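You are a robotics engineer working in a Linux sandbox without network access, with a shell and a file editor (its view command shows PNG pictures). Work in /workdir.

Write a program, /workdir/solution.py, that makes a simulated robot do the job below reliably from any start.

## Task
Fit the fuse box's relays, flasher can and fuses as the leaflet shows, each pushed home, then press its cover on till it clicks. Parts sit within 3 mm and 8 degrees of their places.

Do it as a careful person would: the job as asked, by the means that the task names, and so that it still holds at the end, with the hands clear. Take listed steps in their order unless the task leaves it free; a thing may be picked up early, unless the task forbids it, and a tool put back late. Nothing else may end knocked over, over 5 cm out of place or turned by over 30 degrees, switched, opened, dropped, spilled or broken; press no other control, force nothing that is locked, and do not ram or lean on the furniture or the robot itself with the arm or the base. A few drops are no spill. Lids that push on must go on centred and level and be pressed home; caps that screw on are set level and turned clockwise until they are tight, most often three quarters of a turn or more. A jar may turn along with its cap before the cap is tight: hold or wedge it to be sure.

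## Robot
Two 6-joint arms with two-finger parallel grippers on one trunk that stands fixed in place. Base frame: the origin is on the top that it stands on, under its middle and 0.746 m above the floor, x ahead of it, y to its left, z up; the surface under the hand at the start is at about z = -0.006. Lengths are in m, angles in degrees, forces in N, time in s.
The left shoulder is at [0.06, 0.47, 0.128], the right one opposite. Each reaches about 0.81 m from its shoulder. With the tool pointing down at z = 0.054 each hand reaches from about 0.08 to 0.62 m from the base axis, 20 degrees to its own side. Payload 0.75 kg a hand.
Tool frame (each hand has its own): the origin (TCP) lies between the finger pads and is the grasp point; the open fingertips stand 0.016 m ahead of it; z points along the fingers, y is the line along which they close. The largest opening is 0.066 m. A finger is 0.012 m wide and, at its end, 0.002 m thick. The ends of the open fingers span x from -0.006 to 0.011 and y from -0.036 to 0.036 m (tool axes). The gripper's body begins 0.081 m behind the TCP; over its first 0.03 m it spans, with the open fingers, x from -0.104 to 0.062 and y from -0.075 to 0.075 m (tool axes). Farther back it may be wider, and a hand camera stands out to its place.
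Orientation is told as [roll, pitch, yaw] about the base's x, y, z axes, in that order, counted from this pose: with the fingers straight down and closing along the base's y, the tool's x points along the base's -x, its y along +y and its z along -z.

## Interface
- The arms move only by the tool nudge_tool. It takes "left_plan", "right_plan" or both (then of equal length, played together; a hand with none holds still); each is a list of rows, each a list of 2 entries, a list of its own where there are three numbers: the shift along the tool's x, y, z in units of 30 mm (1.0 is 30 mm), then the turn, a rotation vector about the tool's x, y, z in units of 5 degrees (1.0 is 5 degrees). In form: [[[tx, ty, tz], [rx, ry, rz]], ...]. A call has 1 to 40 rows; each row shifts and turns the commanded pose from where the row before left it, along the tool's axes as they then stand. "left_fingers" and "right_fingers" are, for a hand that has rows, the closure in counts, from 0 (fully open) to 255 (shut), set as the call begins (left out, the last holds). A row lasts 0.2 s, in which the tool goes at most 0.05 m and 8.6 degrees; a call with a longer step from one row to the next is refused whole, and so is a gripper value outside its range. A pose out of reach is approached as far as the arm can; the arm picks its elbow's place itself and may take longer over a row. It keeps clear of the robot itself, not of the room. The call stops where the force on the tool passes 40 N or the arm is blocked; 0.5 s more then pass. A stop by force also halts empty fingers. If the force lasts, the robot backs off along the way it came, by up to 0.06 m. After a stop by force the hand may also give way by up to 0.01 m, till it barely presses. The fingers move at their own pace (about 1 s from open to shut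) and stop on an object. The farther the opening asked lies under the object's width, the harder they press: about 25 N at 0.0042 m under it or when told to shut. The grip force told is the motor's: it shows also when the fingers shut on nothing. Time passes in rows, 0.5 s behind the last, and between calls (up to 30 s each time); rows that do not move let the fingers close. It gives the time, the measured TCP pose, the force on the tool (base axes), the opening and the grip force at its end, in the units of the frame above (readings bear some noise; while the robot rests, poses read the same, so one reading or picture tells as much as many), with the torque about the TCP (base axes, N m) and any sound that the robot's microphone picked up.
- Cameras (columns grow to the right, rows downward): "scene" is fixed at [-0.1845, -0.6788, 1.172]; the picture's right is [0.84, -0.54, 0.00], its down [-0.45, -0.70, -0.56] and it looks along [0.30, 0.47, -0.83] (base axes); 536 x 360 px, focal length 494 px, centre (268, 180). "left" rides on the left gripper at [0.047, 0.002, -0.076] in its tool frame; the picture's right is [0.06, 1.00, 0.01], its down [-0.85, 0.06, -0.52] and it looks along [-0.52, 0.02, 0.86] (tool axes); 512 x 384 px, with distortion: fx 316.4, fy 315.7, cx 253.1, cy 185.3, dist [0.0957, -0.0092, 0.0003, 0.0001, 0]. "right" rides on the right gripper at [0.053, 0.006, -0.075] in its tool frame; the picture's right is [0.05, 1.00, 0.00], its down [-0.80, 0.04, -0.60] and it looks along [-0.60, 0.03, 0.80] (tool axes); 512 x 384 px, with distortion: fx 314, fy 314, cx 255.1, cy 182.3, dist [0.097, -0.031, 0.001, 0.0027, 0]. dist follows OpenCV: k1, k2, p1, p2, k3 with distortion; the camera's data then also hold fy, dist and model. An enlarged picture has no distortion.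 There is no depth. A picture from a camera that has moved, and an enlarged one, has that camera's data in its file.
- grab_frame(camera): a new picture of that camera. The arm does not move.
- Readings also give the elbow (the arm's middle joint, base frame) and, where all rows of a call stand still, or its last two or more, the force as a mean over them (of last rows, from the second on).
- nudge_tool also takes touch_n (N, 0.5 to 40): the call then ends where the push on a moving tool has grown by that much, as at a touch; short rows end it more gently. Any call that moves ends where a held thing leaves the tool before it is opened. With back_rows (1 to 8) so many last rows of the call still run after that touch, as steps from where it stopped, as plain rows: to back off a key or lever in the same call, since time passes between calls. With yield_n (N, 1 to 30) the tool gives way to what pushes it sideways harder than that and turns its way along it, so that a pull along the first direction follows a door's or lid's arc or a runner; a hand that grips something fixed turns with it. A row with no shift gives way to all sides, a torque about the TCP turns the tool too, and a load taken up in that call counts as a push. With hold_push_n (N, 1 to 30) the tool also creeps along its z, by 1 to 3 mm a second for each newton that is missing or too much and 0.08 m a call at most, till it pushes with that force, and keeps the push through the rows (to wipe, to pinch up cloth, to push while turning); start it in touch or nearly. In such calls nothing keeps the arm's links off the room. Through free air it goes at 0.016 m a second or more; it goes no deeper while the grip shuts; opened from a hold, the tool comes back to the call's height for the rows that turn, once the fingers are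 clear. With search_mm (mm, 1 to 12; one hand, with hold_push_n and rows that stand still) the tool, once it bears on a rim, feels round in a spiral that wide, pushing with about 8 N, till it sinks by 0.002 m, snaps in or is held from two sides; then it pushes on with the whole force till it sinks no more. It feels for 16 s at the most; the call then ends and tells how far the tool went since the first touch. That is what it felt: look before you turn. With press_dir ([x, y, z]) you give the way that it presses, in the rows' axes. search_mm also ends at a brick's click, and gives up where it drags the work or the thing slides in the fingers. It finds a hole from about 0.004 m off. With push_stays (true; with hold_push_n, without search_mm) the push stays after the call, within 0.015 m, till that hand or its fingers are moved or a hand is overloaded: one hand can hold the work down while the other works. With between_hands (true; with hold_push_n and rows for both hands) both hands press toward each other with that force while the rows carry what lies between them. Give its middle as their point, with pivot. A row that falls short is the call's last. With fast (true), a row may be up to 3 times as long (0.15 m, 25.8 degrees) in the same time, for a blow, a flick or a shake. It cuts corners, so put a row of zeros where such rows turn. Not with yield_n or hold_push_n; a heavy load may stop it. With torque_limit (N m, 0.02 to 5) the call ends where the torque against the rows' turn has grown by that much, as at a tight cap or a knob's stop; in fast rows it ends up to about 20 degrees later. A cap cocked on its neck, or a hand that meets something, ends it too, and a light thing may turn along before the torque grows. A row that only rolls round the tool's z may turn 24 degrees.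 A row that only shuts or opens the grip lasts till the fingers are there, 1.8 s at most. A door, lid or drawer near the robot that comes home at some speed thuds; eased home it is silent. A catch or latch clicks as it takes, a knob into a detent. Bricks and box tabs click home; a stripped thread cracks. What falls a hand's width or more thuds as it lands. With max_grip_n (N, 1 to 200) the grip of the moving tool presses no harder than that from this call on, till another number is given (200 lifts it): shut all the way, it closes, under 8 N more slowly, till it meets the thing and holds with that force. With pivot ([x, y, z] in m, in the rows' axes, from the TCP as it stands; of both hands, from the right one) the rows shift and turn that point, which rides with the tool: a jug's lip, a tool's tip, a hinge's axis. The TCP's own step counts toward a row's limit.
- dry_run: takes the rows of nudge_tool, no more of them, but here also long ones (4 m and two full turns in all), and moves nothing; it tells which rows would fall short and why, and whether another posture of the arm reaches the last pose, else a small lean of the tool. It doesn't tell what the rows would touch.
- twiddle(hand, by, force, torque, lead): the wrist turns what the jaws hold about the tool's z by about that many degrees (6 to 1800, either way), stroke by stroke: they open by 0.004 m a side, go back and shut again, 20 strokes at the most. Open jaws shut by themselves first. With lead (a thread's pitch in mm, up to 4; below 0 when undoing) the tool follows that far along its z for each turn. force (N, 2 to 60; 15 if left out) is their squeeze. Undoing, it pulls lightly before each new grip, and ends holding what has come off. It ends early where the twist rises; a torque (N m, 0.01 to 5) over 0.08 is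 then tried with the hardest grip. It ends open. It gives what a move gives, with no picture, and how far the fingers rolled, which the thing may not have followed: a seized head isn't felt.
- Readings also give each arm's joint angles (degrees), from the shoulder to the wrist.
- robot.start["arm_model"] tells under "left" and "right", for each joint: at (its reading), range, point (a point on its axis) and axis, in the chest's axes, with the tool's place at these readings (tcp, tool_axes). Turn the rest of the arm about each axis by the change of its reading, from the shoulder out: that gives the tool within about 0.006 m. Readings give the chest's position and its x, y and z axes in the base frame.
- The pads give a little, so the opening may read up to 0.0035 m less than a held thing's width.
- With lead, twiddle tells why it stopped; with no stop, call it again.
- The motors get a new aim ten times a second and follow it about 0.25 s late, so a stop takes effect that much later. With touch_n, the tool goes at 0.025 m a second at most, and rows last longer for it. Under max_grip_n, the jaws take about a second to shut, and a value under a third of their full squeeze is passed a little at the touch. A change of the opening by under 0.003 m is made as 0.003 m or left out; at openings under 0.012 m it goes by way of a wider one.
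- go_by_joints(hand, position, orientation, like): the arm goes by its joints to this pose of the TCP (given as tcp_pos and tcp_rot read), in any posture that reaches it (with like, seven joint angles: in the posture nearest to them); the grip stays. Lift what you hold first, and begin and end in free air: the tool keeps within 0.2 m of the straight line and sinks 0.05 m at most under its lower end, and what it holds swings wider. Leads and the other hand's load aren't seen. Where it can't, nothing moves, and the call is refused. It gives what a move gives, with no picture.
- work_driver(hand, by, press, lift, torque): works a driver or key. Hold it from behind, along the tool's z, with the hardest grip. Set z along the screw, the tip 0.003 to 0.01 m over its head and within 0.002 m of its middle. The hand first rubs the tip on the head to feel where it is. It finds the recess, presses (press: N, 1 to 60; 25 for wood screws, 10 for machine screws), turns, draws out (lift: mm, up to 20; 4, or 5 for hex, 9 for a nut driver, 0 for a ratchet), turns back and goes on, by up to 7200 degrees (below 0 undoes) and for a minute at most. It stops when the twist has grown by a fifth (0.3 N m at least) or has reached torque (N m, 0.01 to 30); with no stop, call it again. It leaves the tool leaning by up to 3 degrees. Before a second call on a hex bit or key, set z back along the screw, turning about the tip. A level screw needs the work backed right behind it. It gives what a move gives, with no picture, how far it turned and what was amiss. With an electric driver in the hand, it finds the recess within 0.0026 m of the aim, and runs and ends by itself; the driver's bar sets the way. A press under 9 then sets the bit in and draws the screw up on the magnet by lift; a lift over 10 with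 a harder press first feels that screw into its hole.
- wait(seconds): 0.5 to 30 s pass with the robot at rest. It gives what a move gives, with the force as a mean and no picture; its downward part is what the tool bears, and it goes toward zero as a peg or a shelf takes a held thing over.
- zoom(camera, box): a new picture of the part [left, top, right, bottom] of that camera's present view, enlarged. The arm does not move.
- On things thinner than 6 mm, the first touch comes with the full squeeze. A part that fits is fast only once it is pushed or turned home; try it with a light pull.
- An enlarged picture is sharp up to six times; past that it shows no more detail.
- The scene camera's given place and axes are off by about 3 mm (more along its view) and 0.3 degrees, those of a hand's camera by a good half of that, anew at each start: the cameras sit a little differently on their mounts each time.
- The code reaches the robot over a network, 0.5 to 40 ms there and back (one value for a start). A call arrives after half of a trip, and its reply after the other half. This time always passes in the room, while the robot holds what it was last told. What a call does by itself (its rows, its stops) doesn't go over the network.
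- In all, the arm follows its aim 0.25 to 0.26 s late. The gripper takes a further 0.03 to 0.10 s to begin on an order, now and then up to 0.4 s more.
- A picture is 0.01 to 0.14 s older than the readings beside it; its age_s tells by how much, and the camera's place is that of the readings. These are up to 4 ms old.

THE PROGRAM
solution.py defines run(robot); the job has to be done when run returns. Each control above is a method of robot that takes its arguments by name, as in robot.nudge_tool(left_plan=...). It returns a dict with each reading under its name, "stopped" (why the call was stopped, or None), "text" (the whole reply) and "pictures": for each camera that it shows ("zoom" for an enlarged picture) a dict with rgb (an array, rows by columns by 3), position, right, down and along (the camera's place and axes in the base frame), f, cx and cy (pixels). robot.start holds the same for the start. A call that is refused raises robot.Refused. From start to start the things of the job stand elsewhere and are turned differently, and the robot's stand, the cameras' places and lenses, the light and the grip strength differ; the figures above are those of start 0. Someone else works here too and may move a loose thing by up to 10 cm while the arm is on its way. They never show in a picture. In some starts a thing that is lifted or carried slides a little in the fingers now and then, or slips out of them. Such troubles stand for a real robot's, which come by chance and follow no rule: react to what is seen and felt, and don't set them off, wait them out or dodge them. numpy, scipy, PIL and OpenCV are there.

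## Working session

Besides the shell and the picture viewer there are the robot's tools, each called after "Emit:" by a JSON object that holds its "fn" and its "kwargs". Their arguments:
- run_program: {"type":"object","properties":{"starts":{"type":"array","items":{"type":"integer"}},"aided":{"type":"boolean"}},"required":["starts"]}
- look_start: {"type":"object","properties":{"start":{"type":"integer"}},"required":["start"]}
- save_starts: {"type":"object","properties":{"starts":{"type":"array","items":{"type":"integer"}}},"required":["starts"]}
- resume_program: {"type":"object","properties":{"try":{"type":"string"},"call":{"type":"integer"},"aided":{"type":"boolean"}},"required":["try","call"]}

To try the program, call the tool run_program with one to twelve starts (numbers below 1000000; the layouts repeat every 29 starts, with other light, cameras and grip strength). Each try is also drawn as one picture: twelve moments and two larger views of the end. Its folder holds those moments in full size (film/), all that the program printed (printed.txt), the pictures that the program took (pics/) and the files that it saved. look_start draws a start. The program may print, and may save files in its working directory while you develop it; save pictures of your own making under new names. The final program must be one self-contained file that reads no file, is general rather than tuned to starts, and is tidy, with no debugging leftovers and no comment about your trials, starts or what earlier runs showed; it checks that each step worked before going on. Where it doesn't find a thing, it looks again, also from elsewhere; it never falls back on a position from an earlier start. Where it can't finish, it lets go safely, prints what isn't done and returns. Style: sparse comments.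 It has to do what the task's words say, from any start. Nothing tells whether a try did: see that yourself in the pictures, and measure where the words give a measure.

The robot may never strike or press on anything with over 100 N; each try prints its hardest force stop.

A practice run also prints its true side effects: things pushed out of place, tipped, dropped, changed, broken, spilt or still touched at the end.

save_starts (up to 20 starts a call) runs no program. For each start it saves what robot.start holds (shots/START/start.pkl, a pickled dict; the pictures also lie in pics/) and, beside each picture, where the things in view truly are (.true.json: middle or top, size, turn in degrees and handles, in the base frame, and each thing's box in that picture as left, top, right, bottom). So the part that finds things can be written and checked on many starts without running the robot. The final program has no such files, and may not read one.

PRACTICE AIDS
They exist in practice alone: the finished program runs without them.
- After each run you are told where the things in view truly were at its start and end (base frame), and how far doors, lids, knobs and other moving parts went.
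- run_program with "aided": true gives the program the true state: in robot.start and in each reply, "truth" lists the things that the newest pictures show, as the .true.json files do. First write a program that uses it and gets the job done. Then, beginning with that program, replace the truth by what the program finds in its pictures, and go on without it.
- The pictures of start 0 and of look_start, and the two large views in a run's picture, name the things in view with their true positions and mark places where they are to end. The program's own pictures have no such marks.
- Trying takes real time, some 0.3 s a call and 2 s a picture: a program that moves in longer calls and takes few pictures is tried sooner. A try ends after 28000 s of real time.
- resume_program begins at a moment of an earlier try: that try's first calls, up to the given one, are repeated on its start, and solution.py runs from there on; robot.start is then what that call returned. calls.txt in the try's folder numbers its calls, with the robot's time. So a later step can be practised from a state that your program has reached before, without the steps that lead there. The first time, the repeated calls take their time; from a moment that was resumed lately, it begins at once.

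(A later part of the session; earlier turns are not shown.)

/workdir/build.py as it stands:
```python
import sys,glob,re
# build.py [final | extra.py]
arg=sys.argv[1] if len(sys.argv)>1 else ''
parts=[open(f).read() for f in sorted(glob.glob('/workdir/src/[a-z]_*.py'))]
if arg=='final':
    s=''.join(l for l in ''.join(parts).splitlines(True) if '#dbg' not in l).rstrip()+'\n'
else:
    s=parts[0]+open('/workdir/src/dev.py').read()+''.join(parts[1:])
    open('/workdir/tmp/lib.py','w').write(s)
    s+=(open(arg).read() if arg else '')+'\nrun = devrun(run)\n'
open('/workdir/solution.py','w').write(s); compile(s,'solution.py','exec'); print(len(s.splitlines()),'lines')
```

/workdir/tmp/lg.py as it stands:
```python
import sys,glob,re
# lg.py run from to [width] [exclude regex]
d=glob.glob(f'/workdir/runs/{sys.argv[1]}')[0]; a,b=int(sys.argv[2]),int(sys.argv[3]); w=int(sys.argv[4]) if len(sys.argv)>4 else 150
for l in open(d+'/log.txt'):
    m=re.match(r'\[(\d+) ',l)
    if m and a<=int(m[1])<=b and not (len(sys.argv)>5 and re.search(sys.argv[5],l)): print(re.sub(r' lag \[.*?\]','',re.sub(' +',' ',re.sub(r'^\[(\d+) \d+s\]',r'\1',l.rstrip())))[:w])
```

Emit:
{"fn": "run_program", "kwargs": {"starts": [302,305,310,311,312,313,314,315,316,317,318], "aided": true}}

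```text
start 302: the program ran to its end; ended at 1044 s after 733 calls; force stops 1, the hardest at 45 N; side effects: none; picture: runs/032_start302/film.png
truly, at the start (base frame, m): fuse box middle [0.272, -0.035, 0.012], turned 85.0 degrees; red fuse middle [0.175, -0.069, 0.002], turned 34.0 degrees; yellow fuse middle [0.425, 0.309, 0.002], turned 83.0 degrees; yellow fuse middle [0.119, 0.049, 0.002], turned 134.0 degrees; green fuse middle [0.359, 0.271, 0.002], turned 168.0 degrees; blue fuse middle [0.288, 0.098, 0.002], turned -9.0 degrees; orange fuse middle [0.49, 0.09, 0.002], turned -106.0 degrees; green fuse middle [0.188, 0.094, 0.002], turned -12.0 degrees; yellow fuse middle [0.415, 0.101, 0.002], turned 133.0 degrees; orange fuse middle [0.13, 0.279, 0.002], turned 158.0 degrees; black relay middle [0.418, -0.181, 0.011], turned 180.0 degrees; white relay middle [0.476, -0.159, 0.011], turned 127.0 degrees; black relay middle [0.122, -0.129, 0.011], turned -88.0 degrees; flasher can middle [0.48, -0.046, 0.012], turned -88.0 degrees; black relay middle [0.154, -0.349, 0.011], turned -125.0 degrees; fuse box cover middle [0.388, -0.044, 0.027], turned -97.0 degrees
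truly, at the end (base frame, m): fuse box middle [0.252, -0.064, 0.012], turned 85.0 degrees; red fuse middle [0.266, -0.144, 0.031], turned 85.0 degrees; yellow fuse middle [0.278, -0.007, 0.031], turned 85.0 degrees; yellow fuse middle [0.269, -0.105, 0.031], turned 85.0 degrees; green fuse middle [0.276, -0.027, 0.031], turned 85.0 degrees; blue fuse middle [0.273, -0.066, 0.031], turned 85.0 degrees; orange fuse middle [0.275, -0.046, 0.031], turned 85.0 degrees; green fuse middle [0.271, -0.085, 0.031], turned 85.0 degrees; yellow fuse middle [0.268, -0.124, 0.031], turned 85.0 degrees; black relay middle [0.229, -0.062, 0.034], turned 85.0 degrees; white relay middle [0.226, -0.099, 0.033], turned -95.0 degrees; black relay middle [0.222, -0.136, 0.033], turned -95.0 degrees; flasher can middle [0.232, -0.024, 0.035], turned -95.0 degrees; black relay middle [0.235, 0.013, 0.033], turned -95.0 degrees; fuse box cover middle [0.252, -0.064, 0.046], turned -95.0 degrees; routing fork middle [0.341, 0.444, 0.033], turned -100.0 degrees
Setback: the box moved while it was being measured.
Setback: stopped in row 1 (left hand): the force on the tool passed its limit at 45 N (the readings are from after the stop).
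Done: all parts are pushed home and the cover has clicked on.

start 305: the program ran to its end; ended at 1086 s after 787 calls; force stops 0; side effects: none; picture: runs/032_start305/film.png
truly, at the start (base frame, m): fuse box middle [0.245, -0.028, 0.012], turned -87.0 degrees; red fuse middle [0.376, 0.079, 0.002], turned -152.0 degrees; yellow fuse middle [0.244, 0.264, 0.002], turned 134.0 degrees; yellow fuse middle [0.485, 0.188, 0.002], turned 51.0 degrees; green fuse middle [0.412, 0.146, 0.002], turned -52.0 degrees; blue fuse middle [0.076, 0.0, 0.002], turned 105.0 degrees; orange fuse middle [0.404, 0.228, 0.002], turned -62.0 degrees; green fuse middle [0.108, 0.144, 0.002], turned -157.0 degrees; orange fuse middle [0.449, 0.072, 0.002], turned -67.0 degrees; black relay middle [0.419, -0.273, 0.011], turned -73.0 degrees; white relay middle [0.114, -0.277, 0.011], turned -23.0 degrees; black relay middle [0.063, -0.096, 0.011], turned -92.0 degrees; flasher can middle [0.133, -0.066, 0.012], turned -98.0 degrees; black relay middle [0.272, -0.388, 0.011], turned -160.0 degrees; fuse box cover middle [0.373, -0.076, 0.028], turned -91.0 degrees; fuse block middle [0.268, 0.158, 0.008], turned -93.0 degrees
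truly, at the end (base frame, m): fuse box middle [0.237, -0.038, 0.012], turned -80.0 degrees; red fuse middle [0.201, 0.038, 0.032], turned -80.0 degrees; yellow fuse middle [0.225, -0.101, 0.032], turned -80.0 degrees; yellow fuse middle [0.208, -0.001, 0.032], turned -80.0 degrees; green fuse middle [0.222, -0.081, 0.032], turned -80.0 degrees; blue fuse middle [0.215, -0.041, 0.032], turned 100.0 degrees; orange fuse middle [0.228, -0.121, 0.032], turned -80.0 degrees; green fuse middle [0.211, -0.021, 0.032], turned -80.0 degrees; orange fuse middle [0.218, -0.061, 0.032], turned -80.0 degrees; black relay middle [0.272, -0.109, 0.034], turned 100.0 degrees; white relay middle [0.253, 0.004, 0.034], turned -80.0 degrees; black relay middle [0.26, -0.034, 0.034], turned -80.0 degrees; flasher can middle [0.267, -0.072, 0.037], turned 100.0 degrees; black relay middle [0.247, 0.042, 0.034], turned -80.0 degrees; fuse box cover middle [0.237, -0.038, 0.048], turned 100.0 degrees; routing fork middle [0.256, 0.42, 0.033], turned -88.0 degrees
Setback: the fuse slid in the fingers.
Setback: the fuse slid in the fingers.
Setback: stopped in row 1 (right hand): the held thing left the tool.
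Setback: the fuse isn't where it lay.
Setback: the fuse slid in the fingers.
Done: all parts are pushed home and the cover has clicked on.

start 310: the program ran to its end; ended at 962 s after 692 calls; force stops 0; side effects: none; picture: runs/032_start310/film.png
truly, at the start (base frame, m): fuse box middle [0.196, -0.102, 0.01], turned 150.0 degrees; red fuse middle [0.197, 0.051, 0.0], turned -104.0 degrees; yellow fuse middle [0.086, 0.041, 0.0], turned -49.0 degrees; yellow fuse middle [0.353, 0.034, 0.0], turned 87.0 degrees; green fuse middle [0.239, 0.215, 0.0], turned -34.0 degrees; blue fuse middle [0.348, 0.229, 0.0], turned -87.0 degrees; orange fuse middle [0.472, -0.2, 0.0], turned 66.0 degrees; green fuse middle [0.434, 0.143, 0.0], turned -126.0 degrees; yellow fuse middle [0.476, -0.086, 0.0], turned 179.0 degrees; orange fuse middle [0.071, 0.144, 0.0], turned -108.0 degrees; black relay middle [0.398, -0.356, 0.009], turned -84.0 degrees; black relay middle [0.4, -0.291, 0.009], turned 58.0 degrees; flasher can middle [0.286, -0.412, 0.01], turned -112.0 degrees; black relay middle [0.133, -0.219, 0.009], turned -62.0 degrees; fuse box cover middle [0.372, -0.116, 0.025], turned -81.0 degrees; fuse block middle [0.292, 0.116, 0.006], turned -82.0 degrees
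truly, at the end (base frame, m): fuse box middle [0.195, -0.108, 0.01], turned 149.0 degrees; red fuse middle [0.274, -0.129, 0.029], turned 149.0 degrees; yellow fuse middle [0.257, -0.119, 0.029], turned 149.0 degrees; yellow fuse middle [0.24, -0.109, 0.029], turned 149.0 degrees; green fuse middle [0.172, -0.069, 0.03], turned 149.0 degrees; blue fuse middle [0.206, -0.089, 0.029], turned 149.0 degrees; orange fuse middle [0.19, -0.079, 0.029], turned -31.0 degrees; green fuse middle [0.223, -0.099, 0.029], turned 149.0 degrees; yellow fuse middle [0.156, -0.059, 0.029], turned -31.0 degrees; orange fuse middle [0.139, -0.049, 0.029], turned 149.0 degrees; black relay middle [0.12, -0.089, 0.032], turned 149.0 degrees; white relay middle [0.215, -0.147, 0.031], turned 149.0 degrees; black relay middle [0.183, -0.128, 0.032], turned 149.0 degrees; flasher can middle [0.151, -0.109, 0.034], turned -31.0 degrees; black relay middle [0.248, -0.166, 0.031], turned 149.0 degrees; fuse box cover middle [0.195, -0.108, 0.045], turned -31.0 degrees
Setback: the fuse isn't where it lay.
Done: all parts are pushed home and the cover has clicked on.

start 311: the program ran to its end; ended at 937 s after 683 calls; force stops 0; side effects: none; picture: runs/032_start311/film.png
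truly, at the start (base frame, m): fuse box middle [0.232, 0.008, 0.005], turned -98.0 degrees; red fuse middle [0.428, 0.281, -0.005], turned -137.0 degrees; yellow fuse middle [0.154, 0.18, -0.005], turned -71.0 degrees; yellow fuse middle [0.111, 0.045, -0.005], turned 58.0 degrees; green fuse middle [0.359, 0.354, -0.005], turned 28.0 degrees; blue fuse middle [0.124, 0.094, -0.005], turned -50.0 degrees; orange fuse middle [0.442, 0.12, -0.005], turned -79.0 degrees; green fuse middle [0.277, 0.34, -0.005], turned 14.0 degrees; yellow fuse middle [0.077, 0.237, -0.005], turned -160.0 degrees; orange fuse middle [0.389, 0.157, -0.005], turned 107.0 degrees; black relay middle [0.081, -0.102, 0.004], turned 52.0 degrees; white relay middle [0.312, -0.268, 0.004], turned -85.0 degrees; black relay middle [0.372, -0.181, 0.004], turned -9.0 degrees; flasher can middle [0.096, -0.249, 0.005], turned 178.0 degrees; black relay middle [0.174, -0.302, 0.004], turned -23.0 degrees; fuse box cover middle [0.352, -0.005, 0.021], turned -100.0 degrees
truly, at the end (base frame, m): fuse box middle [0.23, 0.006, 0.005], turned -98.0 degrees; red fuse middle [0.219, 0.09, 0.025], turned 82.0 degrees; yellow fuse middle [0.214, 0.049, 0.025], turned -98.0 degrees; yellow fuse middle [0.2, -0.052, 0.025], turned -98.0 degrees; green fuse middle [0.211, 0.029, 0.025], turned -98.0 degrees; blue fuse middle [0.208, 0.009, 0.025], turned -98.0 degrees; orange fuse middle [0.197, -0.072, 0.025], turned -98.0 degrees; green fuse middle [0.202, -0.032, 0.025], turned -98.0 degrees; yellow fuse middle [0.216, 0.069, 0.025], turned -98.0 degrees; orange fuse middle [0.206, -0.012, 0.025], turned -98.0 degrees; black relay middle [0.243, -0.074, 0.028], turned 82.0 degrees; white relay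 middle [0.259, 0.041, 0.027], turned -98.0 degrees; black relay middle [0.264, 0.079, 0.027], turned -98.0 degrees; flasher can middle [0.249, -0.036, 0.03], turned -98.0 degrees; black relay middle [0.254, 0.002, 0.028], turned -98.0 degrees; fuse box cover middle [0.23, 0.006, 0.041], turned 82.0 degrees
Setback: the fuse isn't where it lay.
Setback: the fuse slid in the fingers.
Setback: the fuse slid in the fingers.
Done: all parts are pushed home and the cover has clicked on.

start 312: the program ran to its end; ended at 1035 s after 761 calls; force stops 0; side effects: none; picture: runs/032_start312/film.png
truly, at the start (base frame, m): fuse box middle [0.293, 0.019, 0.007], turned -81.0 degrees; red fuse middle [0.089, 0.114, -0.004], turned 42.0 degrees; yellow fuse middle [0.116, 0.233, -0.004], turned -3.0 degrees; yellow fuse middle [0.351, 0.367, -0.004], turned 141.0 degrees; green fuse middle [0.466, 0.303, -0.004], turned -10.0 degrees; blue fuse middle [0.16, 0.253, -0.004], turned 88.0 degrees; orange fuse middle [0.129, 0.04, -0.004], turned -180.0 degrees; green fuse middle [0.394, 0.247, -0.004], turned 51.0 degrees; yellow fuse middle [0.154, 0.184, -0.004], turned 114.0 degrees; orange fuse middle [0.171, 0.098, -0.004], turned 18.0 degrees; black relay middle [0.445, -0.08, 0.006], turned -92.0 degrees; white relay middle [0.065, -0.074, 0.006], turned -144.0 degrees; black relay middle [0.313, -0.256, 0.006], turned -104.0 degrees; flasher can middle [0.423, -0.143, 0.007], turned -78.0 degrees; black relay middle [0.315, -0.14, 0.019], turned 90.0 degrees; fuse box cover middle [0.405, 0.06, 0.022], turned -80.0 degrees
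truly, at the end (base frame, m): fuse box middle [0.29, 0.022, 0.007], turned -81.0 degrees; red fuse middle [0.256, 0.099, 0.026], turned 99.0 degrees; yellow fuse middle [0.277, -0.041, 0.026], turned 99.0 degrees; yellow fuse middle [0.261, 0.059, 0.027], turned -81.0 degrees; green fuse middle [0.264, 0.039, 0.026], turned 99.0 degrees; blue fuse middle [0.268, 0.019, 0.026], turned -81.0 degrees; orange fuse middle [0.28, -0.062, 0.027], turned -81.0 degrees; green fuse middle [0.274, -0.021, 0.026], turned 99.0 degrees; orange fuse middle [0.271, -0.001, 0.026], turned 99.0 degrees; black relay middle [0.313, 0.026, 0.028], turned -81.0 degrees; white relay middle [0.308, 0.064, 0.029], turned -81.0 degrees; black relay middle [0.325, -0.051, 0.028], turned 99.0 degrees; flasher can middle [0.318, -0.013, 0.031], turned -81.0 degrees; black relay middle [0.302, 0.102, 0.028], turned -81.0 degrees; fuse box cover middle [0.29, 0.022, 0.042], turned 99.0 degrees; routing fork middle [0.206, 0.442, 0.028], turned -87.0 degrees
Done: all parts are pushed home and the cover has clicked on.

start 313: the program ran to its end; ended at 967 s after 686 calls; force stops 0; side effects: none; picture: runs/032_start313/film.png
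truly, at the start (base frame, m): fuse box middle [0.169, 0.035, 0.008], turned -90.0 degrees; red fuse middle [0.273, 0.12, -0.002], turned 157.0 degrees; yellow fuse middle [0.147, 0.221, -0.002], turned 72.0 degrees; yellow fuse middle [0.355, 0.156, -0.002], turned -2.0 degrees; green fuse middle [0.294, 0.04, -0.002], turned -62.0 degrees; blue fuse middle [0.332, 0.331, -0.002], turned -51.0 degrees; orange fuse middle [0.465, 0.23, -0.002], turned 2.0 degrees; green fuse middle [0.159, 0.369, -0.002], turned 13.0 degrees; yellow fuse middle [0.418, 0.294, -0.002], turned 36.0 degrees; orange fuse middle [0.426, 0.154, -0.002], turned -17.0 degrees; black relay middle [0.118, -0.184, 0.007], turned -123.0 degrees; white relay middle [0.258, -0.049, 0.007], turned -71.0 degrees; black relay middle [0.402, -0.17, 0.007], turned 110.0 degrees; flasher can middle [0.254, -0.268, 0.008], turned -170.0 degrees; black relay middle [0.09, -0.288, 0.007], turned 21.0 degrees; fuse box cover middle [0.413, 0.002, 0.023], turned -83.0 degrees
truly, at the end (base frame, m): fuse box middle [0.169, 0.031, 0.008], turned -89.0 degrees; red fuse middle [0.146, 0.109, 0.027], turned 91.0 degrees; yellow fuse middle [0.146, 0.09, 0.027], turned -89.0 degrees; yellow fuse middle [0.147, 0.07, 0.027], turned -89.0 degrees; green fuse middle [0.147, 0.051, 0.027], turned -89.0 degrees; blue fuse middle [0.148, 0.031, 0.027], turned -89.0 degrees; orange fuse middle [0.148, 0.011, 0.027], turned -89.0 degrees; green fuse middle [0.148, -0.008, 0.027], turned -89.0 degrees; yellow fuse middle [0.148, -0.028, 0.027], turned 91.0 degrees; orange fuse middle [0.149, -0.047, 0.027], turned -89.0 degrees; black relay middle [0.193, -0.043, 0.029], turned -89.0 degrees; white relay middle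 [0.191, 0.069, 0.029], turned -89.0 degrees; black relay middle [0.192, 0.032, 0.029], turned -89.0 degrees; flasher can middle [0.193, -0.005, 0.031], turned -89.0 degrees; black relay middle [0.191, 0.106, 0.029], turned -89.0 degrees; fuse box cover middle [0.169, 0.031, 0.043], turned 91.0 degrees
Done: all parts are pushed home and the cover has clicked on.

start 314: the program ran to its end; ended at 1135 s after 815 calls; force stops 0; side effects: none; picture: runs/032_start314/film.png
truly, at the start (base frame, m): fuse box middle [0.28, 0.025, 0.012], turned -80.0 degrees; red fuse middle [0.407, 0.299, 0.001], turned -56.0 degrees; yellow fuse middle [0.076, 0.061, 0.001], turned -9.0 degrees; yellow fuse middle [0.225, 0.282, 0.001], turned -26.0 degrees; green fuse middle [0.082, 0.282, 0.001], turned -171.0 degrees; blue fuse middle [0.499, 0.22, 0.001], turned 5.0 degrees; orange fuse middle [0.072, 0.156, 0.001], turned -8.0 degrees; green fuse middle [0.19, -0.086, 0.001], turned 131.0 degrees; yellow fuse middle [0.387, 0.183, 0.001], turned -134.0 degrees; orange fuse middle [0.299, 0.297, 0.001], turned -63.0 degrees; black relay middle [0.159, 0.063, 0.011], turned 134.0 degrees; white relay middle [0.12, -0.115, 0.011], turned 47.0 degrees; black relay middle [0.157, -0.273, 0.011], turned 6.0 degrees; flasher can middle [0.423, -0.178, 0.011], turned -117.0 degrees; black relay middle [0.396, -0.243, 0.011], turned -99.0 degrees; fuse box cover middle [0.406, -0.006, 0.027], turned -90.0 degrees
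truly, at the end (base frame, m): fuse box middle [0.278, 0.026, 0.012], turned -81.0 degrees; red fuse middle [0.244, 0.1, 0.03], turned 99.0 degrees; yellow fuse middle [0.266, -0.036, 0.03], turned 99.0 degrees; yellow fuse middle [0.247, 0.08, 0.03], turned 99.0 degrees; green fuse middle [0.264, -0.016, 0.031], turned -81.0 degrees; blue fuse middle [0.257, 0.022, 0.03], turned -81.0 degrees; orange fuse middle [0.26, 0.003, 0.03], turned 99.0 degrees; green fuse middle [0.254, 0.042, 0.03], turned 99.0 degrees; yellow fuse middle [0.25, 0.061, 0.031], turned -81.0 degrees; orange fuse middle [0.27, -0.055, 0.03], turned -81.0 degrees; black relay middle [0.289, 0.103, 0.033], turned 99.0 degrees; white relay middle [0.295, 0.066, 0.033], turned -81.0 degrees; black relay middle [0.301, 0.029, 0.033], turned -81.0 degrees; flasher can middle [0.307, -0.008, 0.035], turned 99.0 degrees; black relay middle [0.314, -0.044, 0.033], turned 99.0 degrees; fuse box cover middle [0.278, 0.026, 0.046], turned -80.0 degrees
Setback: stopped in row 18 (right hand): the held thing left the tool.
Done: all parts are pushed home and the cover has clicked on.

start 315: the program ran to its end; ended at 911 s after 677 calls; force stops 0; side effects: none; picture: runs/032_start315/film.png
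truly, at the start (base frame, m): fuse box middle [0.242, -0.061, 0.009], turned -98.0 degrees; red fuse middle [0.096, 0.104, -0.001], turned 128.0 degrees; yellow fuse middle [0.27, 0.261, -0.001], turned -42.0 degrees; yellow fuse middle [0.467, 0.045, -0.001], turned -110.0 degrees; green fuse middle [0.08, 0.032, -0.001], turned 147.0 degrees; blue fuse middle [0.395, 0.097, -0.001], turned 41.0 degrees; orange fuse middle [0.47, -0.072, -0.001], turned -58.0 degrees; green fuse middle [0.079, 0.159, -0.001], turned -153.0 degrees; yellow fuse middle [0.154, 0.156, -0.001], turned 82.0 degrees; orange fuse middle [0.449, 0.135, -0.001], turned 109.0 degrees; black relay middle [0.384, -0.287, 0.008], turned 1.0 degrees; white relay middle [0.054, -0.227, 0.008], turned -27.0 degrees; black relay middle [0.424, -0.21, 0.008], turned -1.0 degrees; flasher can middle [0.116, -0.171, 0.009], turned 20.0 degrees; black relay middle [0.355, -0.385, 0.008], turned 132.0 degrees; fuse box cover middle [0.362, -0.079, 0.025], turned -99.0 degrees
truly, at the end (base frame, m): fuse box middle [0.24, -0.065, 0.009], turned -96.0 degrees; red fuse middle [0.227, 0.016, 0.028], turned -96.0 degrees; yellow fuse middle [0.225, -0.004, 0.028], turned 84.0 degrees; yellow fuse middle [0.211, -0.122, 0.028], turned 84.0 degrees; green fuse middle [0.214, -0.102, 0.029], turned -96.0 degrees; blue fuse middle [0.218, -0.063, 0.029], turned 84.0 degrees; orange fuse middle [0.216, -0.083, 0.028], turned 84.0 degrees; green fuse middle [0.22, -0.043, 0.028], turned 84.0 degrees; yellow fuse middle [0.222, -0.023, 0.028], turned 84.0 degrees; orange fuse middle [0.209, -0.142, 0.028], turned 84.0 degrees; black relay middle [0.272, 0.007, 0.031], turned -96.0 degrees; white relay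 middle [0.267, -0.03, 0.031], turned -96.0 degrees; black relay middle [0.264, -0.068, 0.031], turned 84.0 degrees; flasher can middle [0.259, -0.106, 0.034], turned 84.0 degrees; black relay middle [0.255, -0.143, 0.031], turned 84.0 degrees; fuse box cover middle [0.24, -0.065, 0.044], turned 84.0 degrees
Done: all parts are pushed home and the cover has clicked on.

start 316: the program ran to its end; ended at 1475 s after 1102 calls; force stops 0; side effects: none; picture: runs/032_start316/film.png
truly, at the start (base frame, m): fuse box middle [0.236, -0.01, 0.013], turned -99.0 degrees; red fuse middle [0.237, 0.13, 0.002], turned 151.0 degrees; green fuse middle [0.389, 0.287, 0.002], turned -16.0 degrees; blue fuse middle [0.166, 0.265, 0.002], turned -92.0 degrees; orange fuse middle [0.337, 0.048, 0.002], turned -144.0 degrees; green fuse middle [0.329, 0.268, 0.003], turned -93.0 degrees; yellow fuse middle [0.268, 0.322, 0.002], turned 150.0 degrees; orange fuse middle [0.324, 0.302, 0.002], turned -142.0 degrees; black relay middle [0.169, -0.338, 0.012], turned -28.0 degrees; black relay middle [0.272, -0.319, 0.012], turned -14.0 degrees; flasher can middle [0.326, -0.099, 0.013], turned 99.0 degrees; black relay middle [0.33, -0.027, 0.012], turned 132.0 degrees; fuse box cover middle [0.452, 0.112, 0.029], turned -101.0 degrees; relay block middle [0.257, -0.213, 0.008], turned 86.0 degrees; fuse block middle [0.305, 0.193, 0.008], turned -103.0 degrees; fuse box leaflet middle [0.595, -0.144, 0.122], turned -103.0 degrees
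truly, at the end (base frame, m): fuse box middle [0.234, -0.01, 0.013], turned -98.0 degrees; red fuse middle [0.223, 0.075, 0.033], turned -98.0 degrees; yellow fuse middle [0.221, 0.054, 0.033], turned -98.0 degrees; yellow fuse middle [0.217, 0.034, 0.033], turned -98.0 degrees; green fuse middle [0.214, 0.013, 0.033], turned 82.0 degrees; blue fuse middle [0.211, -0.007, 0.033], turned -98.0 degrees; orange fuse middle [0.2, -0.089, 0.033], turned -98.0 degrees; green fuse middle [0.206, -0.048, 0.033], turned -98.0 degrees; yellow fuse middle [0.203, -0.069, 0.033], turned -98.0 degrees; orange fuse middle [0.209, -0.028, 0.033], turned -98.0 degrees; black relay middle [0.247, -0.092, 0.035], turned 82.0 degrees; flasher can middle [0.253, -0.053, 0.037], turned -98.0 degrees; black relay middle [0.258, -0.014, 0.035], turned -98.0 degrees; fuse box cover middle [0.234, -0.01, 0.049], turned 82.0 degrees; routing fork middle [0.323, 0.457, 0.037], turned -100.0 degrees; green connector holder middle [0.393, 0.445, 0.028], turned -10.0 degrees
Done: all parts are pushed home and the cover has clicked on.

start 317: the program ran to its end; ended at 1104 s after 782 calls; force stops 0; side effects: none; picture: runs/032_start317/film.png
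truly, at the start (base frame, m): fuse box middle [0.264, -0.002, 0.006], turned -86.0 degrees; red fuse middle [0.273, 0.375, -0.004], turned -170.0 degrees; yellow fuse middle [0.091, 0.02, -0.004], turned 113.0 degrees; yellow fuse middle [0.464, 0.16, -0.004], turned -67.0 degrees; green fuse middle [0.167, 0.046, -0.004], turned 12.0 degrees; blue fuse middle [0.176, -0.024, -0.004], turned -174.0 degrees; orange fuse middle [0.054, 0.097, -0.004], turned -125.0 degrees; green fuse middle [0.12, 0.122, -0.004], turned -154.0 degrees; yellow fuse middle [0.253, 0.298, -0.004], turned 128.0 degrees; orange fuse middle [0.375, 0.168, -0.004], turned 159.0 degrees; black relay middle [0.078, -0.222, 0.005], turned 11.0 degrees; white relay middle [0.291, -0.336, 0.005], turned -69.0 degrees; black relay middle [0.171, -0.098, 0.005], turned 62.0 degrees; flasher can middle [0.171, -0.229, 0.006], turned 42.0 degrees; black relay middle [0.415, -0.168, 0.005], turned 136.0 degrees; fuse box cover middle [0.397, 0.03, 0.021], turned -76.0 degrees
truly, at the end (base frame, m): fuse box middle [0.261, 0.004, 0.006], turned -85.0 degrees; red fuse middle [0.232, 0.082, 0.025], turned -85.0 degrees; yellow fuse middle [0.244, -0.057, 0.026], turned 95.0 degrees; yellow fuse middle [0.234, 0.062, 0.025], turned -85.0 degrees; green fuse middle [0.237, 0.022, 0.025], turned -85.0 degrees; blue fuse middle [0.239, 0.003, 0.025], turned 95.0 degrees; orange fuse middle [0.241, -0.017, 0.025], turned 95.0 degrees; green fuse middle [0.242, -0.037, 0.025], turned 95.0 degrees; yellow fuse middle [0.236, 0.042, 0.025], turned -85.0 degrees; orange fuse middle [0.246, -0.077, 0.025], turned -85.0 degrees; black relay middle [0.291, -0.069, 0.027], turned 95.0 degrees; white relay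 middle [0.281, 0.044, 0.027], turned -85.0 degrees; black relay middle [0.277, 0.082, 0.027], turned 95.0 degrees; flasher can middle [0.289, -0.031, 0.03], turned -85.0 degrees; black relay middle [0.284, 0.006, 0.028], turned -85.0 degrees; fuse box cover middle [0.261, 0.004, 0.041], turned -85.0 degrees
Setback: the fuse slid in the fingers.
Setback: the right hand can't reach the seat.
Setback: the right hand can't reach the seat.
Setback: the right hand can't reach the seat.
Setback: the fingers don't get round the fuse.
Setback: the fuse isn't where it lay.
Setback: the fuse slid in the fingers.
Setback: the fuse slid in the fingers.
Done: all parts are pushed home and the cover has clicked on.

start 318: the program ran to its end; ended at 927 s after 688 calls; force stops 0; side effects: none; picture: runs/032_start318/film.png
truly, at the start (base frame, m): fuse box middle [0.249, -0.046, 0.013], turned -82.0 degrees; red fuse middle [0.44, 0.182, 0.002], turned -115.0 degrees; yellow fuse middle [0.274, 0.291, 0.002], turned 88.0 degrees; yellow fuse middle [0.304, 0.085, 0.002], turned -54.0 degrees; green fuse middle [0.13, 0.013, 0.002], turned -108.0 degrees; blue fuse middle [0.09, 0.287, 0.002], turned -6.0 degrees; orange fuse middle [0.406, 0.253, 0.002], turned 105.0 degrees; green fuse middle [0.322, 0.296, 0.002], turned -102.0 degrees; yellow fuse middle [0.08, 0.114, 0.002], turned -68.0 degrees; orange fuse middle [0.145, 0.087, 0.002], turned -102.0 degrees; black relay middle [0.045, -0.197, 0.012], turned -15.0 degrees; white relay middle [0.128, -0.169, 0.012], turned 18.0 degrees; black relay middle [0.436, -0.262, 0.012], turned 153.0 degrees; flasher can middle [0.391, -0.183, 0.012], turned -166.0 degrees; black relay middle [0.322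, -0.334, 0.012], turned -37.0 degrees; fuse box cover middle [0.399, 0.005, 0.028], turned 90.0 degrees
truly, at the end (base frame, m): fuse box middle [0.25, -0.045, 0.013], turned -82.0 degrees; red fuse middle [0.218, 0.03, 0.031], turned -82.0 degrees; yellow fuse middle [0.221, 0.01, 0.031], turned -82.0 degrees; yellow fuse middle [0.236, -0.106, 0.032], turned 98.0 degrees; green fuse middle [0.234, -0.087, 0.031], turned 98.0 degrees; blue fuse middle [0.229, -0.048, 0.032], turned -82.0 degrees; orange fuse middle [0.239, -0.125, 0.031], turned 98.0 degrees; green fuse middle [0.226, -0.028, 0.032], turned 98.0 degrees; yellow fuse middle [0.224, -0.009, 0.032], turned 98.0 degrees; orange fuse middle [0.232, -0.067, 0.031], turned 98.0 degrees; black relay middle [0.263, 0.032, 0.033], turned -82.0 degrees; white relay middle [0.268, -0.005, 0.034], turned -82.0 degrees; black relay middle [0.283, -0.116, 0.034], turned 98.0 degrees; flasher can middle [0.278, -0.079, 0.037], turned 98.0 degrees; black relay middle [0.273, -0.042, 0.034], turned 98.0 degrees; fuse box cover middle [0.25, -0.045, 0.047], turned 97.0 degrees
Setback: the fuse isn't where it lay.
Done: all parts are pushed home and the cover has clicked on.
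```

```bash
cd /workdir && ls && ls runs | tail -15 && grep "SETBACK\|STOPPED\|NOTE" runs/032_start302/log.txt | cut -c1-260; echo ----; grep "SETBACK\|STOPPED\|NOTE" runs/032_start317/log.txt | cut -c1-260
```

```text
build.py
pics
runs
shots
solution.py
src
start0
tmp
031_start306
031_start307
031_start308
031_start309
032_start302
032_start305
032_start310
032_start311
032_start312
032_start313
032_start314
032_start315
032_start316
032_start317
032_start318
[36 80s] SETBACK the box moved while it was being measured
[660 955s] STOPPED left stopped in row 1 (left hand): the force on the tool passed its limit at 45 N (the readings are from after the stop); the commanded pose is now the measured one [-0.6 -2.1  0. ] [-72.74 -14.17 151.45   6.84  40.47 122.81] [-73.41 -13.56 
[660 955s] SETBACK stopped in row 1 (left hand): the force on the tool passed its limit at 45 N (the readings are from after the stop)
----
[332 480s] SETBACK the fuse slid in the fingers
[340 494s] SETBACK the right hand can't reach the seat
[342 496s] SETBACK the right hand can't reach the seat
[344 498s] SETBACK the right hand can't reach the seat
[362 520s] SETBACK the fingers don't get round the fuse
[442 635s] SETBACK the fuse isn't where it lay
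[640 898s] SETBACK the fuse slid in the fingers
[688 965s] SETBACK the fuse slid in the fingers
```

```bash
cd /workdir && python build.py final && cmp solution.py tmp/final_031.py && echo same && wc -l solution.py
```

```text
2097 lines
same
2097 solution.py
```

```bash
cd /workdir && python tmp/lg.py 032_start302 640 672 240 'xxxx' | head -60; sed -n 650,665p runs/032_start302/calls.txt | cut -c1-250
```

```text
640 trim [-0.14 -0.25 -0. -0.04] height 7.1461
641 lowered [-0.06 0.09 -2.14 -0.43 0.26 -0.07] [-2.4 -6.1 5.2]
642 lowered [ 0.03 0.02 -2.36 -0.53 0.26 -0.07] [ 0.2 -1.7 6.4]
643 lowered [ 0.43 0.11 -4.06 -0.53 0.26 -0.17] [-1.9 -2.8 8.3]
644 push 13.0 [ 0.44 0.02 3.93 -0.53 0.36 -0.18] [ 2.1 2.7 16. ] 0.0074 False
645 push 18.0 [ 0.44 0.21 3.53 -0.53 0.36 -0.18] [ 0.5 2.2 17.3] 0.0074 False
646 push 23.0 [-0.02 0.4 2.02 -0.54 0.27 -0.29] [ 1.3 1.9 20.1] 0.0074 False
647 SOUND snap
647 push 28.0 [-0.32 -0.5 -5.12 -0.93 0.48 -0.21] [ 1.9 1.5 17.5] 0.0062 True
651 === SEAT 13 fuse checkpoint 651
651 plan left side 1.4386 0.0 [ 1. -0. 0.] [0. 0. 1.] [135.17 277.23 0.63] {('l', 'head'): (0.0, None), ('r', 'head'): (0.0, None)}
654 v190 654 pre 0.80 0.81 [-0. 1.3 -0.6 -0.9 -1. -0.1] -0.7
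655 v191 655 foam 0
655 crowding 0.0 0.0
657 v192 657 pre 0.76 0.65 [-0.3 -0.2 0. -0.6 -0.3 0.3] -0.1
659 in left err [-0.83 1.39 1.01 0.24 -0.02 -0.04] F [-1.1 0.9 9.9] gap 0.0351
660 STOPPED left stopped in row 1 (left hand): the force on the tool passed its limit at 45 N (the readings are from after the stop); the commanded pose is now the measured one [-0.6 -2.1 0. ] [-72.74 -14.17 151.45 6.84 40.47 122.81] [-73.4
660 SETBACK stopped in row 1 (left hand): the force on the tool passed its limit at 45 N (the readings are from after the stop)
664 === SEAT 13 fuse checkpoint 664
664 plan left side 1.5488 0.0 [1. 0. 0.] [0. 0. 1.] [135.01 278.34 0.7 ] {('l', 'head'): (0.0, None), ('r', 'head'): (0.0, None)}
667 v193 667 pre 0.78 0.76 [ 1.6 3.8 -0.6 0.3 -0.2 0.2] -0.7
668 v194 668 foam 0
668 crowding 0.0 0.0
670 v195 670 pre 0.75 0.66 [-0.2 -0. -0.1 -0.1 0.1 0.2] -0.1
672 in left err [ 0.51 0.24 1.09 -0.07 0.03 0.16] F [-1. 1.3 11.9] gap 0.0351
650 938.0 s nudge_tool
651 939.5 s nudge_tool
652 942.4 s nudge_tool
653 949.9 s nudge_tool
654 949.9 s zoom
655 950.1 s zoom
656 951.7 s nudge_tool
657 951.8 s zoom
658 953.2 s nudge_tool
659 954.1 s nudge_tool
660 955.0 s nudge_tool
661 955.9 s nudge_tool
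662 957.5 s nudge_tool
663 958.6 s nudge_tool
664 959.6 s nudge_tool
665 960.4 s go_by_joints
```

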